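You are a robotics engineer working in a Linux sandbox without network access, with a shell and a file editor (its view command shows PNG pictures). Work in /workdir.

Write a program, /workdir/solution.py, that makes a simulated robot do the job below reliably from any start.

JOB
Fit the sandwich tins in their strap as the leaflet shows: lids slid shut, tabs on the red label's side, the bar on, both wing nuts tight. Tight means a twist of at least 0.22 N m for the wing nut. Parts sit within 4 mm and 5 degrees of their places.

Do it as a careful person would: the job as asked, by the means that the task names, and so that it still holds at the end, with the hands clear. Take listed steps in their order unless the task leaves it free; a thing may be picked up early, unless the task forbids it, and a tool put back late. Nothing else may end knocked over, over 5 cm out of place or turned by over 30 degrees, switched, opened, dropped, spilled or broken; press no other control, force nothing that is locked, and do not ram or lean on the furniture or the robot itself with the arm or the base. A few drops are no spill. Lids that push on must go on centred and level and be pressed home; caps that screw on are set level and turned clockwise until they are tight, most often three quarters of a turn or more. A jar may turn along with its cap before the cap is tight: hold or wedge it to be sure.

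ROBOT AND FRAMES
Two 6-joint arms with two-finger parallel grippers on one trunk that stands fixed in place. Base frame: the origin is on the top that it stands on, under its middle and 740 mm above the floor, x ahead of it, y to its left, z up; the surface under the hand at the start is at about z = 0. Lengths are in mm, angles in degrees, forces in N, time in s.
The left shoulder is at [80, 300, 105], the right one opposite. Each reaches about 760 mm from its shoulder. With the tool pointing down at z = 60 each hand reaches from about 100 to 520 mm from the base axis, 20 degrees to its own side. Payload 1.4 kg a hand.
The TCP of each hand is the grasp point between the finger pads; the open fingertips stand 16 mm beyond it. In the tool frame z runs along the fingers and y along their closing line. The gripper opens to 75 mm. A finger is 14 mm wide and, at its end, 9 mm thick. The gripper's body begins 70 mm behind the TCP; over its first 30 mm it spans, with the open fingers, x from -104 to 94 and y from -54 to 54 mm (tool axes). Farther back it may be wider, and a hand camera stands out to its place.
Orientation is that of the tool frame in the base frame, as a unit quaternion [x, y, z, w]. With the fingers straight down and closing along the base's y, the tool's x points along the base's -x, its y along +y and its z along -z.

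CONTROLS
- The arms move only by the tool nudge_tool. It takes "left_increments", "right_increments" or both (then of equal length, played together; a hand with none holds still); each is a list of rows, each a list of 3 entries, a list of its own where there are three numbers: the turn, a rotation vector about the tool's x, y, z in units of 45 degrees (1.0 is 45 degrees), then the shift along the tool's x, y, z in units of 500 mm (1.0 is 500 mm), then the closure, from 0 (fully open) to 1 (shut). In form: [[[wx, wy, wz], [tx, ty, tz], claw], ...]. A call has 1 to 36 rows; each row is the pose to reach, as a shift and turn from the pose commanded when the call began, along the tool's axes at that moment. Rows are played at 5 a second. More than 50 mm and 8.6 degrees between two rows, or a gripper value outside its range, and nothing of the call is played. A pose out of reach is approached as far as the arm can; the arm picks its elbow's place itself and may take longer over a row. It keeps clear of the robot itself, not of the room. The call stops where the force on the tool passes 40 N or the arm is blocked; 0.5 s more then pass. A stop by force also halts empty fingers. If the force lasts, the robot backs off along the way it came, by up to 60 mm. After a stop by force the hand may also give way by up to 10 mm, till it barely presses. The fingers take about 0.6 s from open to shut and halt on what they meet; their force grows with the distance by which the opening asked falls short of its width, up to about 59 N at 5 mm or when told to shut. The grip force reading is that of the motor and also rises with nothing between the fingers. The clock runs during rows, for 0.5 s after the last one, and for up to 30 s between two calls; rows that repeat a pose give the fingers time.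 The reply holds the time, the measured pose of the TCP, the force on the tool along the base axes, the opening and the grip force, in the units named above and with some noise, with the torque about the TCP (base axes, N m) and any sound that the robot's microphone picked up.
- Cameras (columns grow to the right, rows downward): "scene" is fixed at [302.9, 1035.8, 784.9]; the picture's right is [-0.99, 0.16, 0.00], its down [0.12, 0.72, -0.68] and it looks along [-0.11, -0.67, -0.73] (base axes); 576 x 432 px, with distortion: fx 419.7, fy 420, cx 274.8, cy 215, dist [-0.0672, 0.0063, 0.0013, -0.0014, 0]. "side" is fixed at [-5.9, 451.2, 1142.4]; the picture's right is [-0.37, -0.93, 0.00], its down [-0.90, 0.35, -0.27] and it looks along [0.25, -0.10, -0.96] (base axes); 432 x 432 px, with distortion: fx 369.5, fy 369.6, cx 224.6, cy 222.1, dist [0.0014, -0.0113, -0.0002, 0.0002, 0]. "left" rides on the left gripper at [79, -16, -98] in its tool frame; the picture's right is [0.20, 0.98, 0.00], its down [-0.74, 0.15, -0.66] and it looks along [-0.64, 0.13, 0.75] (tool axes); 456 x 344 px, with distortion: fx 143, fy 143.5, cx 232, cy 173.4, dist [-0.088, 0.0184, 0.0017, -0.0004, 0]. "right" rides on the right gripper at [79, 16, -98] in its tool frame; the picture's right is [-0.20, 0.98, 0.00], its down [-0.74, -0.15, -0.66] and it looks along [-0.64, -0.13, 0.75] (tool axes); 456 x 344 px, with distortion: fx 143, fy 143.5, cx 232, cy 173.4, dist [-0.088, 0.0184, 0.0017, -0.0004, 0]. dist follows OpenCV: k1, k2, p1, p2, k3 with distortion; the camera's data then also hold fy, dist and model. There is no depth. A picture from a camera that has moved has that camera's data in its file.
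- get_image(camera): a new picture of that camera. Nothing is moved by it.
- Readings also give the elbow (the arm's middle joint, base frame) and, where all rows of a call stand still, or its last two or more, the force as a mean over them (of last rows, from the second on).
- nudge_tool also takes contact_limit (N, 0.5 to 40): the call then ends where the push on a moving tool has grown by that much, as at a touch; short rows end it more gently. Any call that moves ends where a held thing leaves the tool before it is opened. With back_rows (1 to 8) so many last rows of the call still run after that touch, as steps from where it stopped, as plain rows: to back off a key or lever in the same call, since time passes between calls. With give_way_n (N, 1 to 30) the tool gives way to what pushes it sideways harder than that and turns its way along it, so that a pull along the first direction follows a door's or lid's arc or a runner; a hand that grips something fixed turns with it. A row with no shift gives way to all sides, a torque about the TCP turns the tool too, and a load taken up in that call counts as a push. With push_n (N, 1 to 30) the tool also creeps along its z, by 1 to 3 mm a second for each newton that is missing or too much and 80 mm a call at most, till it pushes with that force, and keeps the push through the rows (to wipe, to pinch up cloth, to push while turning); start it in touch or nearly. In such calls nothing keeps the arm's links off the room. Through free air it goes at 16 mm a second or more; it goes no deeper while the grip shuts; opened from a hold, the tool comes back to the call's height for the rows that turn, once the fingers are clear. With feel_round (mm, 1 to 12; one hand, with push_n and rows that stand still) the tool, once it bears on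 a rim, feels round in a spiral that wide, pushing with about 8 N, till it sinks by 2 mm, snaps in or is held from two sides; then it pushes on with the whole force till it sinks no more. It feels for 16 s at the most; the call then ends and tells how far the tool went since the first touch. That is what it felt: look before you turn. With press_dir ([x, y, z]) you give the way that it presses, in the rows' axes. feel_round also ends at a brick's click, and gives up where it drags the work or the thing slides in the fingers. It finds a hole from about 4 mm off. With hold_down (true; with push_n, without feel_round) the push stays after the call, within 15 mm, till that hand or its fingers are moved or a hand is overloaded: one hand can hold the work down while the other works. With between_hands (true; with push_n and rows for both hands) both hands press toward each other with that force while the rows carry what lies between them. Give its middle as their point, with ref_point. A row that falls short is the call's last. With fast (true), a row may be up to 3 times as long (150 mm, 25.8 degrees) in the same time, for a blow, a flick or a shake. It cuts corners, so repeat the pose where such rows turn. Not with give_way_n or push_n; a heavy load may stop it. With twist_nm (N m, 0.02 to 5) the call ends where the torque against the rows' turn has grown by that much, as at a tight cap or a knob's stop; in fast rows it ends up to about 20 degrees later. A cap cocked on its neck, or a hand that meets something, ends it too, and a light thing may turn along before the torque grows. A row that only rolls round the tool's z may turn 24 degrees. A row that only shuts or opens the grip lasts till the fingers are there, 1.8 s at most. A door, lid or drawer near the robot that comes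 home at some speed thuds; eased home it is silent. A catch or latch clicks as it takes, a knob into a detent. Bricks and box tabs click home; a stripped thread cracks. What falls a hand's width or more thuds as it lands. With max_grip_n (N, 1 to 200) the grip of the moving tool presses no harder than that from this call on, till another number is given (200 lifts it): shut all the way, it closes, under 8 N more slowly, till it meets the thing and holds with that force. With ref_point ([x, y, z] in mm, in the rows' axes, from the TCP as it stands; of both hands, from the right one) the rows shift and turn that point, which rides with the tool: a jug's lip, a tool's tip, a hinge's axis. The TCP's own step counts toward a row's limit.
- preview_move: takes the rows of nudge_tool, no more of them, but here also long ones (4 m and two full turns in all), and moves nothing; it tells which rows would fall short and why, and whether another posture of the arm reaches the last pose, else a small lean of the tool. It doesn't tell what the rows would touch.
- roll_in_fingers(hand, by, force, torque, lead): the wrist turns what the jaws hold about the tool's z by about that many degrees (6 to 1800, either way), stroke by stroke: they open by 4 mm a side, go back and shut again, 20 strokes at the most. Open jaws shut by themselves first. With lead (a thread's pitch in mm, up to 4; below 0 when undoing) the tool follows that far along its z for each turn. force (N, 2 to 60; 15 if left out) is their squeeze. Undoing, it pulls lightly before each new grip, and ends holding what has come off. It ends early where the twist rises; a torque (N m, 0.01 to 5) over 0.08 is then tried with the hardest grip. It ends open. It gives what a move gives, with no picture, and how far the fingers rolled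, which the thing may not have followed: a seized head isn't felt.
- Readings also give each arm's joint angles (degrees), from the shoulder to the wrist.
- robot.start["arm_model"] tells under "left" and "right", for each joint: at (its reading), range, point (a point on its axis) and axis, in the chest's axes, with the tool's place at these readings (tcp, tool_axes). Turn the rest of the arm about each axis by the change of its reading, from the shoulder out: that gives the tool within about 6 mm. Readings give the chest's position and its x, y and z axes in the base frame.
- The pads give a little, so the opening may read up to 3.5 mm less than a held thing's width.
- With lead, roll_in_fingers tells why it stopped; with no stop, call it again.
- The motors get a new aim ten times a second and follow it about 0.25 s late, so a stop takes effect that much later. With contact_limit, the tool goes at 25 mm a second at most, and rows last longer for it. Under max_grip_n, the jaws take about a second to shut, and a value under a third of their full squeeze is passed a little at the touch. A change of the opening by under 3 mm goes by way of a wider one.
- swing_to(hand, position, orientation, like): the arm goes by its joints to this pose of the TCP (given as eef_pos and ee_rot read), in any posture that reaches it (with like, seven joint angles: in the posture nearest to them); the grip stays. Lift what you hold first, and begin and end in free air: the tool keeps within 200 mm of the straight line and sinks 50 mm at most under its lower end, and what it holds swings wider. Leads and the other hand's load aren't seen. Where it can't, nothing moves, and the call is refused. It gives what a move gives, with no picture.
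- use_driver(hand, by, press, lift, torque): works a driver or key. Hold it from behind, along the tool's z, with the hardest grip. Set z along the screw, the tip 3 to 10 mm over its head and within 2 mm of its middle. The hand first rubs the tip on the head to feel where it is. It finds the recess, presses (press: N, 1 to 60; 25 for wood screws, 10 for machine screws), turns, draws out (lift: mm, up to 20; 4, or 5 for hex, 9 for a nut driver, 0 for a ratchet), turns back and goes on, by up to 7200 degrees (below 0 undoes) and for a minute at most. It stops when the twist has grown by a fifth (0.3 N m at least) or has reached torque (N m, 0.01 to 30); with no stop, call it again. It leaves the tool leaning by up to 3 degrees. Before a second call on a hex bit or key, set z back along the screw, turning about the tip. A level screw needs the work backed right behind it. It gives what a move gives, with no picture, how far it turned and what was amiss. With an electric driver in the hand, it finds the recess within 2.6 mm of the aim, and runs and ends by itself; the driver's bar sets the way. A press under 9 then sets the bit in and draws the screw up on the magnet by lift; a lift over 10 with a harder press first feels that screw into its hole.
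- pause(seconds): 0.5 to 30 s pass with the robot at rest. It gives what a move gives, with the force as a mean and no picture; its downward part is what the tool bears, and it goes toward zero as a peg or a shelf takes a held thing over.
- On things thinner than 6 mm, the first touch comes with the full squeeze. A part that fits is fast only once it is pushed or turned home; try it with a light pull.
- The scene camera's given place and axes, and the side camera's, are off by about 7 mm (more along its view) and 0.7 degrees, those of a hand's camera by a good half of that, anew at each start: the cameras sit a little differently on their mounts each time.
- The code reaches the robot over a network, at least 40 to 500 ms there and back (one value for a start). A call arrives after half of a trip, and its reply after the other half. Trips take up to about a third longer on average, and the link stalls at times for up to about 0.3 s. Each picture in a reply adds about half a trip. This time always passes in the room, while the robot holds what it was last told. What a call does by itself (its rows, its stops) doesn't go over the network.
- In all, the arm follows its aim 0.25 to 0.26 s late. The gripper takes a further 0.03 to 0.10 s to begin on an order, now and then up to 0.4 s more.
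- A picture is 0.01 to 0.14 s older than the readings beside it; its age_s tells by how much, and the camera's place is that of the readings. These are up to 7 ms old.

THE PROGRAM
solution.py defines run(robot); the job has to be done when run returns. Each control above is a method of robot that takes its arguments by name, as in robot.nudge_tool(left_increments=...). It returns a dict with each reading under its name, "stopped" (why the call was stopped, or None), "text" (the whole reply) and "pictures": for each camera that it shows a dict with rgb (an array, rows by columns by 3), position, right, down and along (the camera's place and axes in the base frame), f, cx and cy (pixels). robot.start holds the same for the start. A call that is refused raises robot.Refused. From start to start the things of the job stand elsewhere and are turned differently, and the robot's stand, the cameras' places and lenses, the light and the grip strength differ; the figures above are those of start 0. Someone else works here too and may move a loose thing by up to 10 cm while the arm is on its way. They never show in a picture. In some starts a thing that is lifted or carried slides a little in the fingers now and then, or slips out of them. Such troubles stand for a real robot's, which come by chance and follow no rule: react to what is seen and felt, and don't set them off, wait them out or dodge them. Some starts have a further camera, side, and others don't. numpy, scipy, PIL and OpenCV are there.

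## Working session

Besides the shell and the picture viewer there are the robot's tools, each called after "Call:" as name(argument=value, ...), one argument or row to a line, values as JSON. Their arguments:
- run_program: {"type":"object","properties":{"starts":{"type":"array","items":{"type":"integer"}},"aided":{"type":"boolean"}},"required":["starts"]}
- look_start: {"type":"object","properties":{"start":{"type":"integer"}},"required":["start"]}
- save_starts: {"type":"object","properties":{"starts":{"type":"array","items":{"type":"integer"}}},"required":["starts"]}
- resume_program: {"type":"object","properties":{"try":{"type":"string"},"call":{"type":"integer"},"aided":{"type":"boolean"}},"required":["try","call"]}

Start 0 reads:
clock: 0.0
left_eef_pos: [396.9, 297.5, 134.9]
left_ee_rot: [-0.002, 1.0, -0.003, -0.001]
left_wrist_force: [-0.6, -0.3, 0.7]
left_wrist_torque: [-0.02, -0.04, -0.01]
left_grip_width: 74.9
left_grasp_force: 0.1
left_joint angles: [0.2, 24.9, 0.0, 71.8, 83.4, 89.7, 0.5]
left_elbow: [194.2, 298.4, 342.3]
right_eef_pos: [397.1, -297.7, 132.0]
right_ee_rot: [0.003, 1.0, 0.002, -0.001]
right_wrist_force: [-0.2, 0.6, 0.1]
right_wrist_torque: [-0.02, -0.02, 0.01]
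right_grip_width: 75.3
right_grasp_force: 0.2
right_joint angles: [0.2, 24.8, 0.0, 72.6, 82.6, 89.8, 0.5]
right_elbow: [192.0, -299.5, 344.8]
chest position: [0.1, -0.1, 104.9]
chest axes: [[1.0, 0.0, 0.0], [0.0, 1.0, 0.0], [0.0, 0.0, 1.0]]
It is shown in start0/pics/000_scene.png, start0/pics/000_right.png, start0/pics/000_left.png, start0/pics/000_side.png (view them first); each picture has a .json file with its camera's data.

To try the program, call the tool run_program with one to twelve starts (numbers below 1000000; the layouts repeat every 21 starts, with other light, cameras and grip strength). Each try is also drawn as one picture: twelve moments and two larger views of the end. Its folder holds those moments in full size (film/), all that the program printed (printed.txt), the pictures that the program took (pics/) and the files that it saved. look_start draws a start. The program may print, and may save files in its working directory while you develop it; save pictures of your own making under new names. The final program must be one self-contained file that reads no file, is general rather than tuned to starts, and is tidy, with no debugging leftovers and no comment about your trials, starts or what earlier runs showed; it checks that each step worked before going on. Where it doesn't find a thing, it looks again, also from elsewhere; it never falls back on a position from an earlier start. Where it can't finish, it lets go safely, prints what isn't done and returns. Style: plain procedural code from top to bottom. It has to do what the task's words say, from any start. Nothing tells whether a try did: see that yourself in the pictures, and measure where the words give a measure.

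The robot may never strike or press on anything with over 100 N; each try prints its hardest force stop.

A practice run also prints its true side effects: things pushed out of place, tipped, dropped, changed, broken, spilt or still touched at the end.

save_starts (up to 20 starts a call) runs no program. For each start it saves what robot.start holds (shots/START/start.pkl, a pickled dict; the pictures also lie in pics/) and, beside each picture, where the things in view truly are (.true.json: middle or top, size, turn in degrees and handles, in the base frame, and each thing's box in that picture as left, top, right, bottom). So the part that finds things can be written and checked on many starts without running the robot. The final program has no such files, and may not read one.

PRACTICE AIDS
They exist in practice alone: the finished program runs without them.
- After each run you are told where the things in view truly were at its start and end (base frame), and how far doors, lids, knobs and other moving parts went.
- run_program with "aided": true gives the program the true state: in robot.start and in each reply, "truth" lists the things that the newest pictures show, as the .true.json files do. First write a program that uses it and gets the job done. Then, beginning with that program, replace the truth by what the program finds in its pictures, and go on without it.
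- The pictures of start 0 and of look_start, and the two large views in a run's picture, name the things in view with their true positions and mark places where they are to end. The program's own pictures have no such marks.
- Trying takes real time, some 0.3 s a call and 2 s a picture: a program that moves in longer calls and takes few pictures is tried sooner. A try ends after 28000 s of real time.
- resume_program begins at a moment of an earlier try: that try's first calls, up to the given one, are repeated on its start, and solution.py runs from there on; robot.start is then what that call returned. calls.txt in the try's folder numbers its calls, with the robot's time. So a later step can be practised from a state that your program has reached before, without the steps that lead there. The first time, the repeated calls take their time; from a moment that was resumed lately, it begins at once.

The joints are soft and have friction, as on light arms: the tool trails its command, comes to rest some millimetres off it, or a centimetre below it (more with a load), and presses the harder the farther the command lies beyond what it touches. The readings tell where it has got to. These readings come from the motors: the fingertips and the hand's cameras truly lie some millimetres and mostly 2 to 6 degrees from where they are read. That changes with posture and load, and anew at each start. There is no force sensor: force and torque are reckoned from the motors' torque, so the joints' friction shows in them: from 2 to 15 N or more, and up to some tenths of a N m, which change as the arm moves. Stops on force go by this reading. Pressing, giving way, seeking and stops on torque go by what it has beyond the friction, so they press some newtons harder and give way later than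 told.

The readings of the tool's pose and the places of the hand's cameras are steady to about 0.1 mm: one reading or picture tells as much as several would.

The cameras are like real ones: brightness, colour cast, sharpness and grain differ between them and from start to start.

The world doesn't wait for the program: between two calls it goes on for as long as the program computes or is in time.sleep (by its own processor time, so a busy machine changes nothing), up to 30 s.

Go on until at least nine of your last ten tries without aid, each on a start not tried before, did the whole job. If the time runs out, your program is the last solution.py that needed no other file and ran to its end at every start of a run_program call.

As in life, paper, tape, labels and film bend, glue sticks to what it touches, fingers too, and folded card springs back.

```bash
cd /workdir; ls -laR . | head -50; cat start0/pics/*.json; nproc; free -g; python3 -V; pip list 2>/dev/null
```

```text
.:
total 16
drwxr-xr-x  4 agent agent 4096 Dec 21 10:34 .
drwxr-xr-x 22 root  root  4096 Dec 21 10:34 ..
drwxr-xr-x  2 agent agent 4096 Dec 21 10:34 pics
drwxr-xr-x  3 agent agent 4096 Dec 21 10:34 start0

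./pics:
total 8
drwxr-xr-x 2 agent agent 4096 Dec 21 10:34 .
drwxr-xr-x 4 agent agent 4096 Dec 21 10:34 ..

./start0:
total 12
drwxr-xr-x 3 agent agent 4096 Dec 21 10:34 .
drwxr-xr-x 4 agent agent 4096 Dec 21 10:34 ..
drwxr-xr-x 2 agent agent 4096 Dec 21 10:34 pics

./start0/pics:
total 1056
drwxr-xr-x 2 agent agent   4096 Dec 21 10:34 .
drwxr-xr-x 3 agent agent   4096 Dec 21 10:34 ..
-rw-r--r-- 1 agent agent    273 Jan  1  1970 000_left.json
-rw-r--r-- 1 agent agent 230999 Jan  1  1970 000_left.png
-rw-r--r-- 1 agent agent    275 Jan  1  1970 000_right.json
-rw-r--r-- 1 agent agent 190898 Jan  1  1970 000_right.png
-rw-r--r-- 1 agent agent    274 Jan  1  1970 000_scene.json
-rw-r--r-- 1 agent agent 362170 Jan  1  1970 000_scene.png
-rw-r--r-- 1 agent agent    274 Jan  1  1970 000_side.json
-rw-r--r-- 1 agent agent 263973 Jan  1  1970 000_side.png
{"position": [318.8, 281.3, 233.0], "right": [-0.2062, 0.9785, -0.0029], "down": [0.7405, 0.158, 0.6533], "along": [0.6397, 0.1326, -0.7571], "f": 143.0, "cx": 232.0, "cy": 173.4, "fy": 143.5, "dist": [-0.088, 0.0184, 0.0017, -0.0004, 0], "model": "radial", "age_s": 0.021}{"position": [318.9, -281.2, 229.4], "right": [0.2075, 0.9783, 0.0046], "down": [0.7397, -0.1599, 0.6536], "along": [0.6401, -0.1323, -0.7568], "f": 143.0, "cx": 232.0, "cy": 173.4, "fy": 143.5, "dist": [-0.088, 0.0184, 0.0017, -0.0004, 0], "model": "radial", "age_s": 0.049}{"position": [302.9, 1035.8, 784.9], "right": [-0.9873, 0.1588, 0.0], "down": [0.116, 0.7214, -0.6828], "along": [-0.1084, -0.6741, -0.7306], "f": 419.7, "cx": 274.8, "cy": 215.0, "fy": 420.0, "dist": [-0.0672, 0.0063, 0.0013, -0.0014, 0], "model": "radial", "age_s": 0.042}{"position": [-5.9, 451.2, 1142.4], "right": [-0.3679, -0.9299, 0.0], "down": [-0.8955, 0.3543, -0.2694], "along": [0.2505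, -0.0991, -0.963], "f": 369.5, "cx": 224.6, "cy": 222.1, "fy": 369.6, "dist": [0.0014, -0.0113, -0.0002, 0.0002, 0], "model": "radial", "age_s": 0.045}2
               total        used        free      shared  buff/cache   available
Mem:               3           0           3           0           0           3
Swap:              0           0           0
Python 3.13.15
```

View /workdir/start0/pics/000_scene.png

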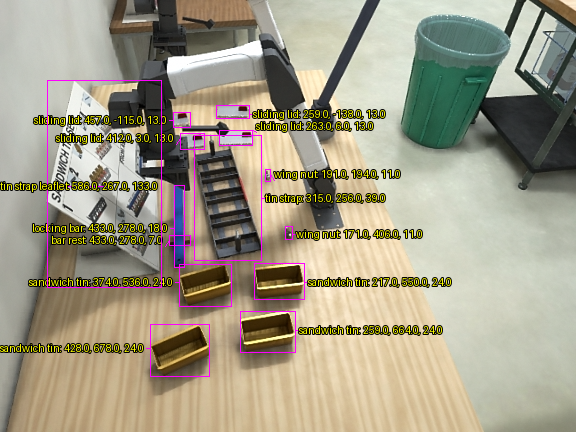

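View /workdir/start0/pics/000_right.png

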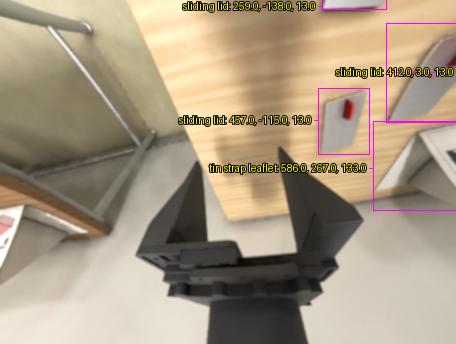

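View /workdir/start0/pics/000_left.png

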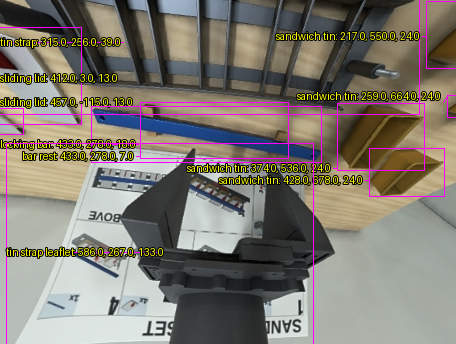

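View /workdir/start0/pics/000_side.png

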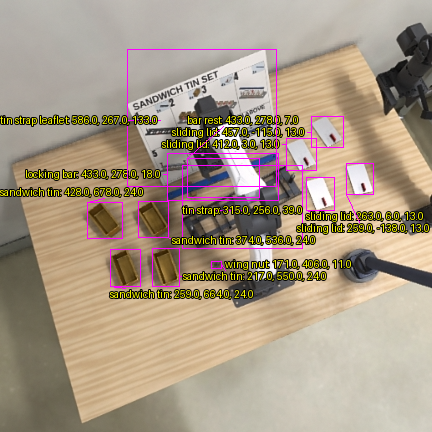

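Call:
save_starts(
  starts=[0,1,2,3,4,5,6,7,8,9,10,11,12,13,14,15,16,17,18,19],
)

```text
shots/0: start.pkl, pics/000_scene.true.json, pics/000_right.true.json, pics/000_left.true.json, pics/000_side.true.json
shots/1: start.pkl, pics/000_scene.true.json, pics/000_right.true.json, pics/000_left.true.json, pics/000_side.true.json
shots/2: start.pkl, pics/000_scene.true.json, pics/000_right.true.json, pics/000_left.true.json, pics/000_side.true.json
shots/3: start.pkl, pics/000_scene.true.json, pics/000_right.true.json, pics/000_left.true.json, pics/000_side.true.json
shots/4: start.pkl, pics/000_scene.true.json, pics/000_right.true.json, pics/000_left.true.json, pics/000_side.true.json
shots/5: start.pkl, pics/000_scene.true.json, pics/000_right.true.json, pics/000_left.true.json, pics/000_side.true.json
shots/6: start.pkl, pics/000_scene.true.json, pics/000_right.true.json, pics/000_left.true.json, pics/000_side.true.json
shots/7: start.pkl, pics/000_scene.true.json, pics/000_right.true.json, pics/000_left.true.json, pics/000_side.true.json
shots/8: start.pkl, pics/000_scene.true.json, pics/000_right.true.json, pics/000_left.true.json, pics/000_side.true.json
shots/9: start.pkl, pics/000_scene.true.json, pics/000_right.true.json, pics/000_left.true.json, pics/000_side.true.json
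shots/10: start.pkl, pics/000_scene.true.json, pics/000_right.true.json, pics/000_left.true.json, pics/000_side.true.json
shots/11: start.pkl, pics/000_scene.true.json, pics/000_right.true.json, pics/000_left.true.json, pics/000_side.true.json
shots/12: start.pkl, pics/000_scene.true.json, pics/000_right.true.json, pics/000_left.true.json, pics/000_side.true.json
shots/13: start.pkl, pics/000_scene.true.json, pics/000_right.true.json, pics/000_left.true.json, pics/000_side.true.json
shots/14: start.pkl, pics/000_scene.true.json, pics/000_right.true.json, pics/000_left.true.json, pics/000_side.true.json
shots/15: start.pkl, pics/000_scene.true.json, pics/000_right.true.json, pics/000_left.true.json, pics/000_side.true.json
shots/16: start.pkl, pics/000_scene.true.json, pics/000_right.true.json, pics/000_left.true.json, pics/000_side.true.json
shots/17: start.pkl, pics/000_scene.true.json, pics/000_right.true.json, pics/000_left.true.json, pics/000_side.true.json
shots/18: start.pkl, pics/000_scene.true.json, pics/000_right.true.json, pics/000_left.true.json, pics/000_side.true.json
shots/19: start.pkl, pics/000_scene.true.json, pics/000_right.true.json, pics/000_left.true.json, pics/000_side.true.json
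```

```bash
cd /workdir; python3 -c "
import numpy, scipy, cv2, PIL
print(numpy.__version__, scipy.__version__, cv2.__version__, PIL.__version__)
import importlib
for m in ['torch','sklearn','skimage','matplotlib','numba','mujoco']:
    try: importlib.import_module(m); print(m,'ok')
    except Exception as e: print(m,'no')
"; which gcc cc g++
```

```text
2.3.5 1.16.1 4.12.0 12.3.0
torch no
sklearn no
skimage no
matplotlib no
numba no
mujoco okwhich: no gcc in (/usr/local/sbin:/usr/local/bin:/usr/sbin:/usr/bin:/sbin:/bin)
which: no cc in (/usr/local/sbin:/usr/local/bin:/usr/sbin:/usr/bin:/sbin:/bin)
which: no g++ in (/usr/local/sbin:/usr/local/bin:/usr/sbin:/usr/bin:/sbin:/bin)
```

Call:
save_starts(
  starts=[20],
)

```text
shots/20: start.pkl, pics/000_scene.true.json, pics/000_right.true.json, pics/000_left.true.json, pics/000_side.true.json
```

```bash
cd /workdir; ls shots/0 shots/0/pics; python3 -c "
import json,pickle
for t in json.load(open('shots/0/pics/000_side.true.json')): print(t)
s=pickle.load(open('shots/0/start.pkl','rb'))
for k,v in s.items():
    if k=='pictures':
        for c,p in v.items(): print(c,{a:(b.shape if a=='rgb' else b) for a,b in p.items()})
    else: print(k,repr(v))
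"
```

```text
shots/0:
pics
start.pkl

shots/0/pics:
000_left.json
000_left.png
000_left.true.json
000_right.json
000_right.png
000_right.true.json
000_scene.json
000_scene.png
000_scene.true.json
000_side.json
000_side.png
000_side.true.json
time_s
things
stopped None
text 'clock: 0.0\nleft_eef_pos: [396.9, 297.5, 134.9]\nleft_ee_rot: [-0.002, 1.0, -0.003, -0.001]\nleft_wrist_force: [-0.6, -0.3, 0.7]\nleft_wrist_torque: [-0.02, -0.04, -0.01]\nleft_grip_width: 74.9\nleft_grasp_force: 0.1\nleft_joint angles: [0.2, 24.9, 0.0, 71.8, 83.4, 89.7, 0.5]\nleft_elbow: [194.2, 298.4, 342.3]\nright_eef_pos: [397.1, -297.7, 132.0]\nright_ee_rot: [0.003, 1.0, 0.002, -0.001]\nright_wrist_force: [-0.2, 0.6, 0.1]\nright_wrist_torque: [-0.02, -0.02, 0.01]\nright_grip_width: 75.3\nright_grasp_force: 0.2\nright_joint angles: [0.2, 24.8, 0.0, 72.6, 82.6, 89.8, 0.5]\nright_elbow: [192.0, -299.5, 344.8]\nchest position: [0.1, -0.1, 104.9]\nchest axes: [[1.0, 0.0, 0.0], [0.0, 1.0, 0.0], [0.0, 0.0, 1.0]]'
clock 0.0
left_eef_pos [396.9, 297.5, 134.9]
left_ee_rot [-0.002, 1.0, -0.003, -0.001]
left_wrist_force [-0.6, -0.3, 0.7]
left_wrist_torque [-0.02, -0.04, -0.01]
left_grip_width 74.9
left_grasp_force 0.1
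left_joint angles [0.2, 24.9, 0.0, 71.8, 83.4, 89.7, 0.5]
left_elbow [194.2, 298.4, 342.3]
right_eef_pos [397.1, -297.7, 132.0]
right_ee_rot [0.003, 1.0, 0.002, -0.001]
right_wrist_force [-0.2, 0.6, 0.1]
right_wrist_torque [-0.02, -0.02, 0.01]
right_grip_width 75.3
right_grasp_force 0.2
right_joint angles [0.2, 24.8, 0.0, 72.6, 82.6, 89.8, 0.5]
right_elbow [192.0, -299.5, 344.8]
chest position [0.1, -0.1, 104.9]
chest axes [[1.0, 0.0, 0.0], [0.0, 1.0, 0.0], [0.0, 0.0, 1.0]]
scene {'position': array([ 302.9, 1035.8,  784.9]), 'right': array([-0.9873,  0.1588,  0.    ]), 'down': array([ 0.116 ,  0.7214, -0.6828]), 'along': array([-0.1084, -0.6741, -0.7306]), 'f': 419.7, 'cx': 274.8, 'cy': 215.0, 'fy': 420.0, 'dist': array([-0.0672,  0.0063,  0.0013, -0.0014,  0.    ]), 'model': 'radial', 'age_s': 0.042, 'rgb': (432, 576, 3)}
right {'position': array([ 318.9, -281.2,  229.4]), 'right': array([0.2075, 0.9783, 0.0046]), 'down': array([ 0.7397, -0.1599,  0.6536]), 'along': array([ 0.6401, -0.1323, -0.7568]), 'f': 143.0, 'cx': 232.0, 'cy': 173.4, 'fy': 143.5, 'dist': array([-0.088 ,  0.0184,  0.0017, -0.0004,  0.    ]), 'model': 'radial', 'age_s': 0.049, 'rgb': (344, 456, 3)}
left {'position': array([318.8, 281.3, 233. ]), 'right': array([-0.2062,  0.9785, -0.0029]), 'down': array([0.7405, 0.158 , 0.6533]), 'along': array([ 0.6397,  0.1326, -0.7571]), 'f': 143.0, 'cx': 232.0, 'cy': 173.4, 'fy': 143.5, 'dist': array([-0.088 ,  0.0184,  0.0017, -0.0004,  0.    ]), 'model': 'radial', 'age_s': 0.021, 'rgb': (344, 456, 3)}
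side {'position': array([  -5.9,  451.2, 1142.4]), 'right': array([-0.3679, -0.9299,  0.    ]), 'down': array([-0.8955,  0.3543, -0.2694]), 'along': array([ 0.2505, -0.0991, -0.963 ]), 'f': 369.5, 'cx': 224.6, 'cy': 222.1, 'fy': 369.6, 'dist': array([ 0.0014, -0.0113, -0.0002,  0.0002,  0.    ]), 'model': 'radial', 'age_s': 0.045, 'rgb': (432, 432, 3)}
arm_model {'left': {'at': [0.25, 24.92, 0.0, 71.82, 83.39, 89.73, 0.45], 'range': [[-148.0, 173.0], [-88.0, 118.0], [0.0, 0.0], [2.0, 175.0], [-88.0, 88.0], [2.0, 178.0], [-118.0, 118.0]], 'point': [[60.0, 300.0, -40.9], [80.0, 299.9, 0.0], [80.0, 299.9, 0.0], [191.2, 299.4, 239.5], [441.6, 298.3, 270.3], [480.9, 298.2, 196.2], [441.3, 298.2, 161.0]], 'axis': [[0.0, 0.0, -1.0], [0.0043, 1.0, 0.0], [0.0, 0.0, 0.0], [0.0043, 1.0, 0.0], [0.0043, 1.0, 0.0], [1.0, -0.0043, -0.0023], [0.0023, 0.0048, 1.0]], 'slides': [False, False, False, False, False, False, False], 'tcp': [397.0, 297.4, 30.1], 'tool_axes': [[-1.0, -0.0036, 0.0023], [-0.0036, 1.0, -0.0047], [-0.0023, -0.0048, -1.0]]}, 'right': {'at': [0.23, 24.84, 0.0, 72.62, 82.64, 89.78, 0.49], 'range': [[-148.0, 173.0], [-88.0, 118.0], [0.0, 0.0], [2.0, 175.0], [-88.0, 88.0], [2.0, 178.0], [-118.0, 118.0]], 'point': [[60.0, -300.0, -40.9], [80.0, -299.9, 0.0], [80.0, -299.9, 0.0], [190.9, -299.5, 239.6], [441.6, -298.5, 267.3], [481.0, -298.3, 193.3], [441.4, -298.4, 158.0]], 'axis': [[0.0, 0.0, 1.0], [-0.0039, 1.0, 0.0], [0.0, 0.0, 0.0], [-0.0039, 1.0, 0.0], [-0.0039, 1.0, 0.0], [-1.0, -0.0039, 0.0017], [-0.0018, 0.0038, -1.0]], 'slides': [False, False, False, False, False, False, False], 'tcp': [397.2, -297.7, 27.1], 'tool_axes': [[-1.0, 0.0046, 0.0018], [0.0046, 1.0, 0.0038], [-0.0018, 0.0038, -1.0]]}}
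```

```bash
cd /workdir; python3 -c "
import json,pickle
for t in json.load(open('shots/0/pics/000_side.true.json'))['things']: print(t)
for i in range(21):
    print('---',i)
    seen={}
    for c in ['scene','side','left','right']:
        try: d=json.load(open(f'shots/{i}/pics/000_{c}.true.json'))['things']
        except Exception as e: print('no',c); continue
        for t in d:
            t=dict(t); t.pop('box',None)
            seen[json.dumps(t)]=t
    for t in seen.values(): print({k:v for k,v in t.items()})
    if i>1: break
"
```

```text
{'name': 'tin strap', 'centre': [315.0, 256.0, 39.0], 'size': [384.0, 106.0, 77.0], 'yaw': -84.0, 'tilt': 0, 'foot_top_z': [0.0, 77.0], 'box': [182, 165, 302, 248]}
{'name': 'sandwich tin', 'centre': [217.0, 550.0, 24.0], 'size': [56.0, 100.0, 48.0], 'yaw': -91.0, 'tilt': 0, 'foot_top_z': [0.0, 48.0], 'box': [152, 248, 179, 286]}
{'name': 'sliding lid', 'centre': [263.0, 6.0, 13.0], 'size': [61.0, 103.0, 25.0], 'yaw': -95.0, 'tilt': 0, 'foot_top_z': [0.0, 25.0], 'box': [306, 177, 334, 210]}
{'name': 'sandwich tin', 'centre': [259.0, 664.0, 24.0], 'size': [56.0, 100.0, 48.0], 'yaw': -88.0, 'tilt': 0, 'foot_top_z': [0.0, 48.0], 'box': [110, 249, 140, 286]}
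{'name': 'sliding lid', 'centre': [259.0, -138.0, 13.0], 'size': [61.0, 103.0, 25.0], 'yaw': -100.0, 'tilt': 0, 'foot_top_z': [0.0, 25.0], 'box': [346, 163, 373, 194]}
{'name': 'sandwich tin', 'centre': [374.0, 536.0, 24.0], 'size': [56.0, 100.0, 48.0], 'yaw': -79.0, 'tilt': 0, 'foot_top_z': [0.0, 48.0], 'box': [138, 201, 168, 237]}
{'name': 'sliding lid', 'centre': [412.0, 3.0, 13.0], 'size': [61.0, 103.0, 25.0], 'yaw': -88.0, 'tilt': 0, 'foot_top_z': [0.0, 25.0], 'box': [286, 138, 316, 170]}
{'name': 'sandwich tin', 'centre': [428.0, 678.0, 24.0], 'size': [56.0, 100.0, 48.0], 'yaw': -72.0, 'tilt': 0, 'foot_top_z': [0.0, 48.0], 'box': [87, 202, 122, 238]}
{'name': 'sliding lid', 'centre': [457.0, -115.0, 13.0], 'size': [61.0, 103.0, 25.0], 'yaw': -83.0, 'tilt': 0, 'foot_top_z': [0.0, 25.0], 'box': [311, 116, 343, 147]}
{'name': 'locking bar', 'centre': [433.0, 278.0, 18.0], 'size': [384.0, 22.0, 8.0], 'yaw': -90.0, 'tilt': 0, 'foot_top_z': [14.0, 22.0], 'box': [167, 153, 278, 200]}
{'name': 'wing nut', 'centre': [171.0, 406.0, 11.0], 'size': [35.0, 15.0, 21.0], 'yaw': -79.0, 'tilt': 0, 'foot_top_z': [0.0, 21.0], 'box': [211, 261, 221, 268]}
{'name': 'wing nut', 'centre': [191.0, 194.0, 11.0], 'size': [35.0, 15.0, 21.0], 'yaw': -88.0, 'tilt': 0, 'foot_top_z': [0.0, 21.0]}
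{'name': 'bar rest', 'centre': [433.0, 278.0, 7.0], 'size': [236.0, 50.0, 14.0], 'yaw': -90.0, 'tilt': 0, 'foot_top_z': [0.0, 14.0], 'box': [187, 158, 259, 197]}
{'name': 'tin strap leaflet', 'centre': [586.0, 267.0, 133.0], 'size': [420.0, 193.0, 265.0], 'yaw': -87.0, 'tilt': 0, 'foot_top_z': [0.0, 265.0], 'box': [127, 49, 276, 186]}
--- 0
{'name': 'tin strap', 'centre': [315.0, 256.0, 39.0], 'size': [384.0, 106.0, 77.0], 'yaw': -84.0, 'tilt': 0, 'foot_top_z': [0.0, 77.0]}
{'name': 'sandwich tin', 'centre': [217.0, 550.0, 24.0], 'size': [56.0, 100.0, 48.0], 'yaw': -91.0, 'tilt': 0, 'foot_top_z': [0.0, 48.0]}
{'name': 'sliding lid', 'centre': [263.0, 6.0, 13.0], 'size': [61.0, 103.0, 25.0], 'yaw': -95.0, 'tilt': 0, 'foot_top_z': [0.0, 25.0]}
{'name': 'sandwich tin', 'centre': [259.0, 664.0, 24.0], 'size': [56.0, 100.0, 48.0], 'yaw': -88.0, 'tilt': 0, 'foot_top_z': [0.0, 48.0]}
{'name': 'sliding lid', 'centre': [259.0, -138.0, 13.0], 'size': [61.0, 103.0, 25.0], 'yaw': -100.0, 'tilt': 0, 'foot_top_z': [0.0, 25.0]}
{'name': 'sandwich tin', 'centre': [374.0, 536.0, 24.0], 'size': [56.0, 100.0, 48.0], 'yaw': -79.0, 'tilt': 0, 'foot_top_z': [0.0, 48.0]}
{'name': 'sliding lid', 'centre': [412.0, 3.0, 13.0], 'size': [61.0, 103.0, 25.0], 'yaw': -88.0, 'tilt': 0, 'foot_top_z': [0.0, 25.0]}
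{'name': 'sandwich tin', 'centre': [428.0, 678.0, 24.0], 'size': [56.0, 100.0, 48.0], 'yaw': -72.0, 'tilt': 0, 'foot_top_z': [0.0, 48.0]}
{'name': 'sliding lid', 'centre': [457.0, -115.0, 13.0], 'size': [61.0, 103.0, 25.0], 'yaw': -83.0, 'tilt': 0, 'foot_top_z': [0.0, 25.0]}
{'name': 'locking bar', 'centre': [433.0, 278.0, 18.0], 'size': [384.0, 22.0, 8.0], 'yaw': -90.0, 'tilt': 0, 'foot_top_z': [14.0, 22.0]}
{'name': 'wing nut', 'centre': [171.0, 406.0, 11.0], 'size': [35.0, 15.0, 21.0], 'yaw': -79.0, 'tilt': 0, 'foot_top_z': [0.0, 21.0]}
{'name': 'wing nut', 'centre': [191.0, 194.0, 11.0], 'size': [35.0, 15.0, 21.0], 'yaw': -88.0, 'tilt': 0, 'foot_top_z': [0.0, 21.0]}
{'name': 'bar rest', 'centre': [433.0, 278.0, 7.0], 'size': [236.0, 50.0, 14.0], 'yaw': -90.0, 'tilt': 0, 'foot_top_z': [0.0, 14.0]}
{'name': 'tin strap leaflet', 'centre': [586.0, 267.0, 133.0], 'size': [420.0, 193.0, 265.0], 'yaw': -87.0, 'tilt': 0, 'foot_top_z': [0.0, 265.0]}
--- 1
{'name': 'tin strap', 'centre': [312.0, 268.0, 39.0], 'size': [384.0, 106.0, 77.0], 'yaw': -90.0, 'tilt': 0, 'foot_top_z': [0.0, 77.0]}
{'name': 'sandwich tin', 'centre': [277.0, 539.0, 24.0], 'size': [56.0, 100.0, 48.0], 'yaw': -92.0, 'tilt': 0, 'foot_top_z': [0.0, 48.0]}
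{'name': 'sliding lid', 'centre': [229.0, 12.0, 13.0], 'size': [61.0, 103.0, 25.0], 'yaw': -89.0, 'tilt': 0, 'foot_top_z': [0.0, 25.0]}
{'name': 'sandwich tin', 'centre': [176.0, 666.0, 24.0], 'size': [56.0, 100.0, 48.0], 'yaw': -104.0, 'tilt': 0, 'foot_top_z': [0.0, 48.0]}
{'name': 'sliding lid', 'centre': [248.0, -133.0, 13.0], 'size': [61.0, 103.0, 25.0], 'yaw': -56.0, 'tilt': 0, 'foot_top_z': [0.0, 25.0]}
{'name': 'sandwich tin', 'centre': [440.0, 543.0, 24.0], 'size': [56.0, 100.0, 48.0], 'yaw': -81.0, 'tilt': 0, 'foot_top_z': [0.0, 48.0]}
{'name': 'sliding lid', 'centre': [372.0, -5.0, 13.0], 'size': [61.0, 103.0, 25.0], 'yaw': -83.0, 'tilt': 0, 'foot_top_z': [0.0, 25.0]}
{'name': 'sandwich tin', 'centre': [332.0, 682.0, 24.0], 'size': [56.0, 100.0, 48.0], 'yaw': -94.0, 'tilt': 0, 'foot_top_z': [0.0, 48.0]}
{'name': 'sliding lid', 'centre': [416.0, -110.0, 13.0], 'size': [61.0, 103.0, 25.0], 'yaw': -79.0, 'tilt': 0, 'foot_top_z': [0.0, 25.0]}
{'name': 'locking bar', 'centre': [440.0, 276.0, 18.0], 'size': [384.0, 22.0, 8.0], 'yaw': -95.0, 'tilt': 0, 'foot_top_z': [14.0, 22.0]}
{'name': 'wing nut', 'centre': [125.0, 403.0, 11.0], 'size': [35.0, 15.0, 21.0], 'yaw': -87.0, 'tilt': 0, 'foot_top_z': [0.0, 21.0]}
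{'name': 'wing nut', 'centre': [161.0, 198.0, 11.0], 'size': [35.0, 15.0, 21.0], 'yaw': -34.0, 'tilt': 0, 'foot_top_z': [0.0, 21.0]}
{'name': 'bar rest', 'centre': [440.0, 276.0, 7.0], 'size': [236.0, 50.0, 14.0], 'yaw': -95.0, 'tilt': 0, 'foot_top_z': [0.0, 14.0]}
{'name': 'tin strap leaflet', 'centre': [605.0, 258.0, 133.0], 'size': [420.0, 193.0, 265.0], 'yaw': -85.0, 'tilt': 0, 'foot_top_z': [0.0, 265.0]}
--- 2
{'name': 'tin strap', 'centre': [313.0, 270.0, 39.0], 'size': [384.0, 106.0, 77.0], 'yaw': -90.0, 'tilt': 0, 'foot_top_z': [0.0, 77.0]}
{'name': 'sandwich tin', 'centre': [264.0, 535.0, 24.0], 'size': [56.0, 100.0, 48.0], 'yaw': -73.0, 'tilt': 0, 'foot_top_z': [0.0, 48.0]}
{'name': 'sliding lid', 'centre': [224.0, -5.0, 13.0], 'size': [61.0, 103.0, 25.0], 'yaw': -93.0, 'tilt': 0, 'foot_top_z': [0.0, 25.0]}
{'name': 'sandwich tin', 'centre': [160.0, 652.0, 24.0], 'size': [56.0, 100.0, 48.0], 'yaw': -99.0, 'tilt': 0, 'foot_top_z': [0.0, 48.0]}
{'name': 'sliding lid', 'centre': [172.0, -108.0, 13.0], 'size': [61.0, 103.0, 25.0], 'yaw': -97.0, 'tilt': 0, 'foot_top_z': [0.0, 25.0]}
{'name': 'sandwich tin', 'centre': [415.0, 523.0, 24.0], 'size': [56.0, 100.0, 48.0], 'yaw': -91.0, 'tilt': 0, 'foot_top_z': [0.0, 48.0]}
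{'name': 'sliding lid', 'centre': [381.0, 4.0, 13.0], 'size': [61.0, 103.0, 25.0], 'yaw': -95.0, 'tilt': 0, 'foot_top_z': [0.0, 25.0]}
{'name': 'sandwich tin', 'centre': [457.0, 652.0, 24.0], 'size': [56.0, 100.0, 48.0], 'yaw': -78.0, 'tilt': 0, 'foot_top_z': [0.0, 48.0]}
{'name': 'sliding lid', 'centre': [473.0, -100.0, 13.0], 'size': [61.0, 103.0, 25.0], 'yaw': -120.0, 'tilt': 0, 'foot_top_z': [0.0, 25.0]}
{'name': 'locking bar', 'centre': [441.0, 275.0, 18.0], 'size': [384.0, 22.0, 8.0], 'yaw': -95.0, 'tilt': 0, 'foot_top_z': [14.0, 22.0]}
{'name': 'wing nut', 'centre': [119.0, 85.0, 11.0], 'size': [35.0, 15.0, 21.0], 'yaw': -59.0, 'tilt': 0, 'foot_top_z': [0.0, 21.0]}
{'name': 'bar rest', 'centre': [441.0, 275.0, 7.0], 'size': [236.0, 50.0, 14.0], 'yaw': -95.0, 'tilt': 0, 'foot_top_z': [0.0, 14.0]}
{'name': 'tin strap leaflet', 'centre': [608.0, 264.0, 133.0], 'size': [420.0, 193.0, 265.0], 'yaw': -91.0, 'tilt': 0, 'foot_top_z': [0.0, 265.0]}
```

```bash
cd /workdir; mkdir -p view; python3 -c "
import cv2,numpy as np
for c in ['scene','side','left','right']:
    im=cv2.imread(f'shots/0/pics/000_{c}.png'); cv2.imwrite(f'view/s0_{c}.png',cv2.resize(im,None,fx=3,fy=3,interpolation=cv2.INTER_CUBIC))
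"
```

```text
(no output)
```

View /workdir/view/s0_scene.png

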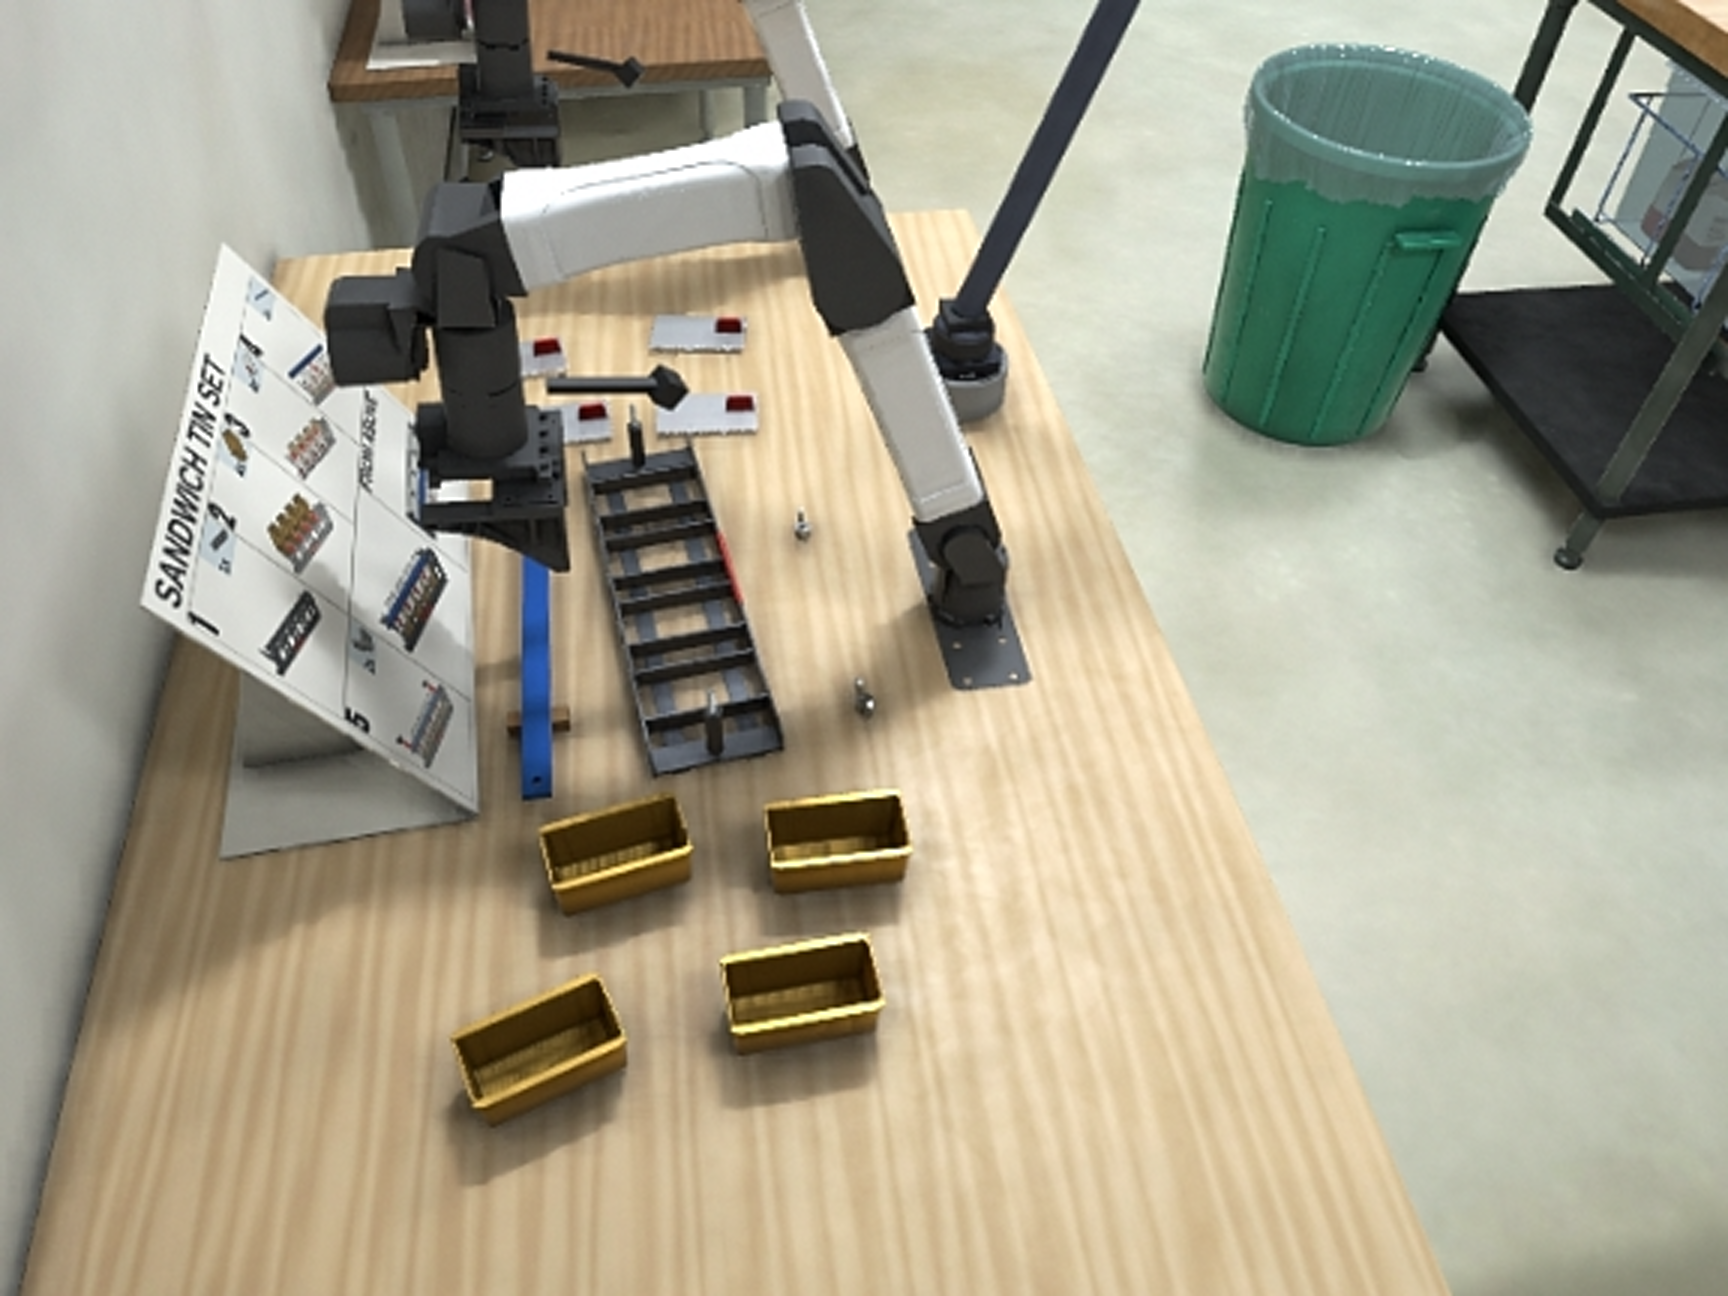

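View /workdir/view/s0_side.png

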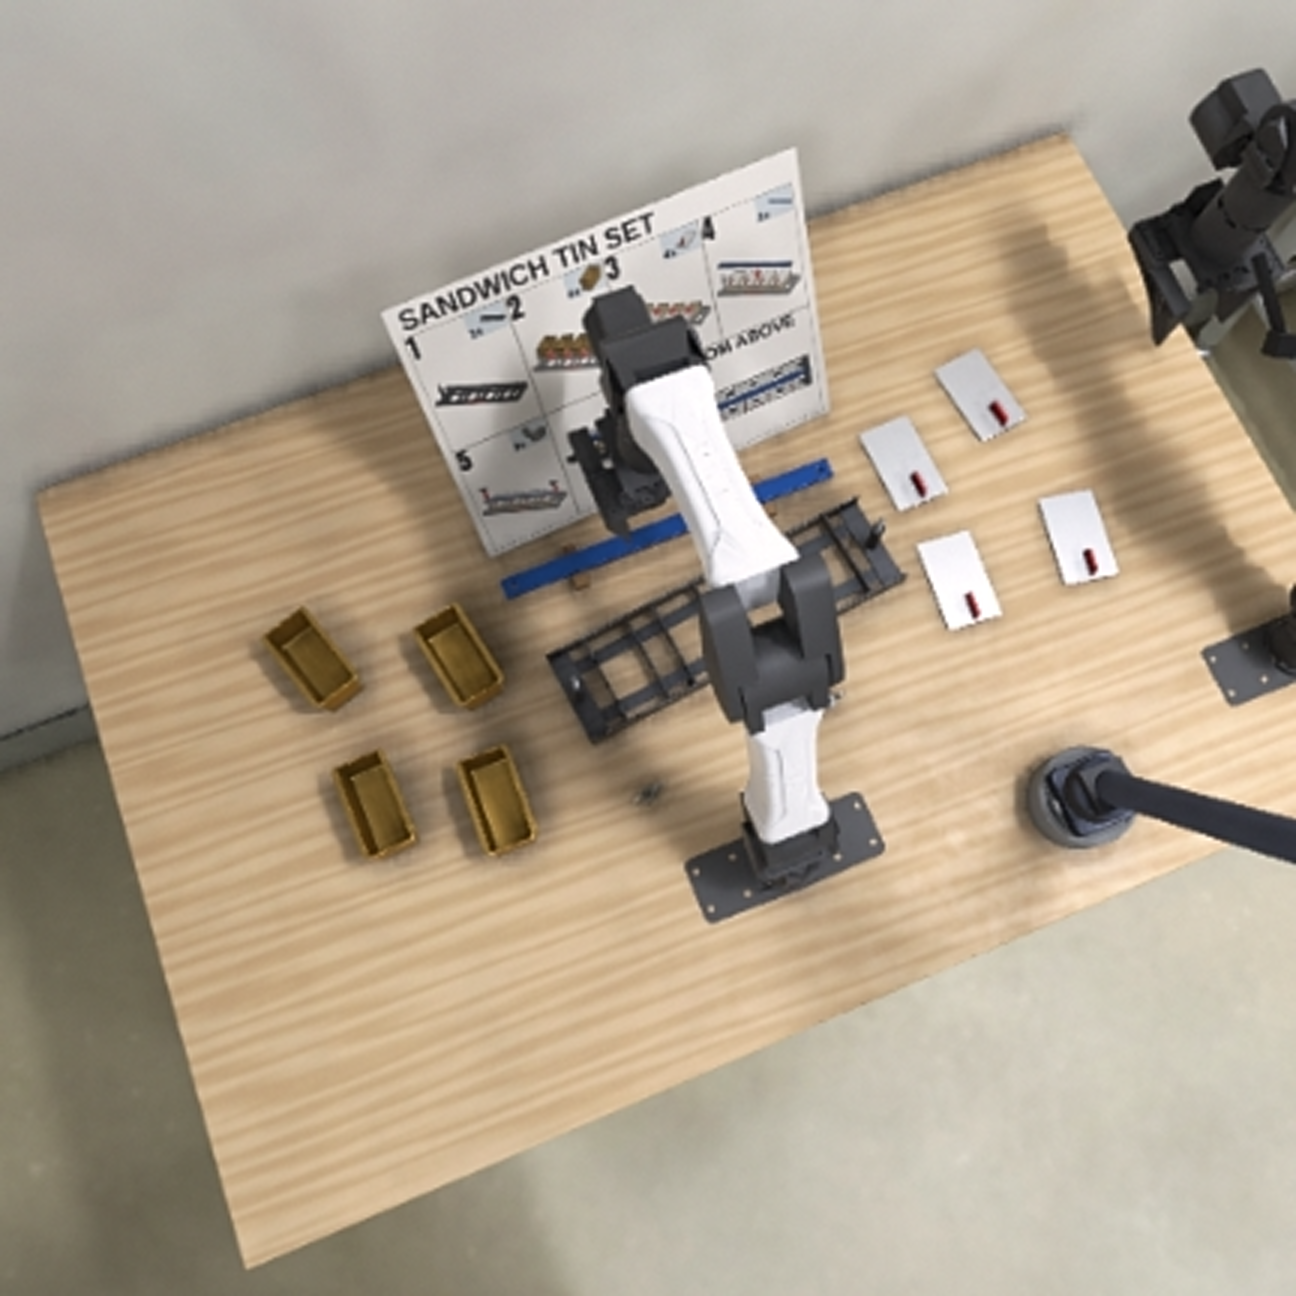

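View /workdir/view/s0_left.png

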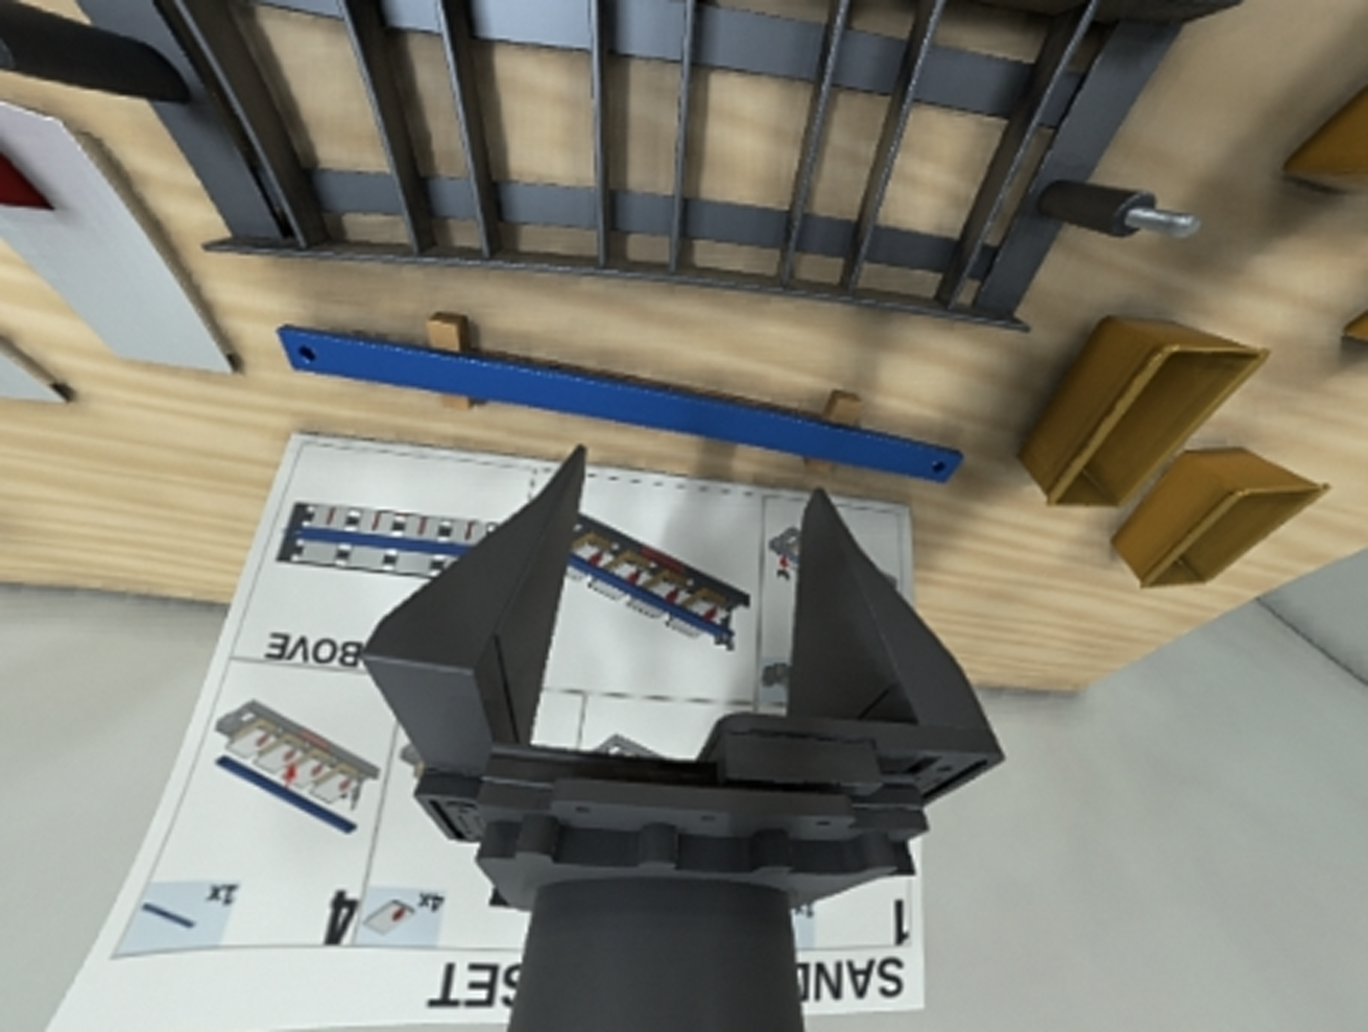

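Call:
look_start(
  start=3,
)

```text
clock: 0.0
left_eef_pos: [399.2, 297.3, 124.9]
left_ee_rot: [-0.003, 1.0, -0.003, 0.004]
left_wrist_force: [-0.4, 0.3, -0.3]
left_wrist_torque: [-0.01, 0.02, 0.02]
left_grip_width: 75.1
left_grasp_force: 0.1
left_joint angles: [0.2, 24.7, 0.0, 74.3, 80.6, 89.7, 0.5]
left_elbow: [191.8, 298.2, 344.3]
right_eef_pos: [399.0, -297.1, 131.2]
right_ee_rot: [0.002, 1.0, 0.003, 0.002]
right_wrist_force: [-0.4, 0.0, -0.2]
right_wrist_torque: [-0.03, -0.03, 0.01]
right_grip_width: 74.9
right_grasp_force: 0.1
right_joint angles: [0.3, 24.9, 0.0, 72.7, 82.2, 89.7, 0.5]
right_elbow: [191.1, -300.0, 344.0]
chest position: [-0.2, -0.2, 105.1]
chest axes: [[1.0, 0.0, 0.0], [0.0, 1.0, 0.0], [0.0, 0.0, 1.0]]
pictures: runs/003_start3/pics/000_scene.png, runs/003_start3/pics/000_right.png, runs/003_start3/pics/000_left.png, runs/003_start3/pics/000_side.png
```

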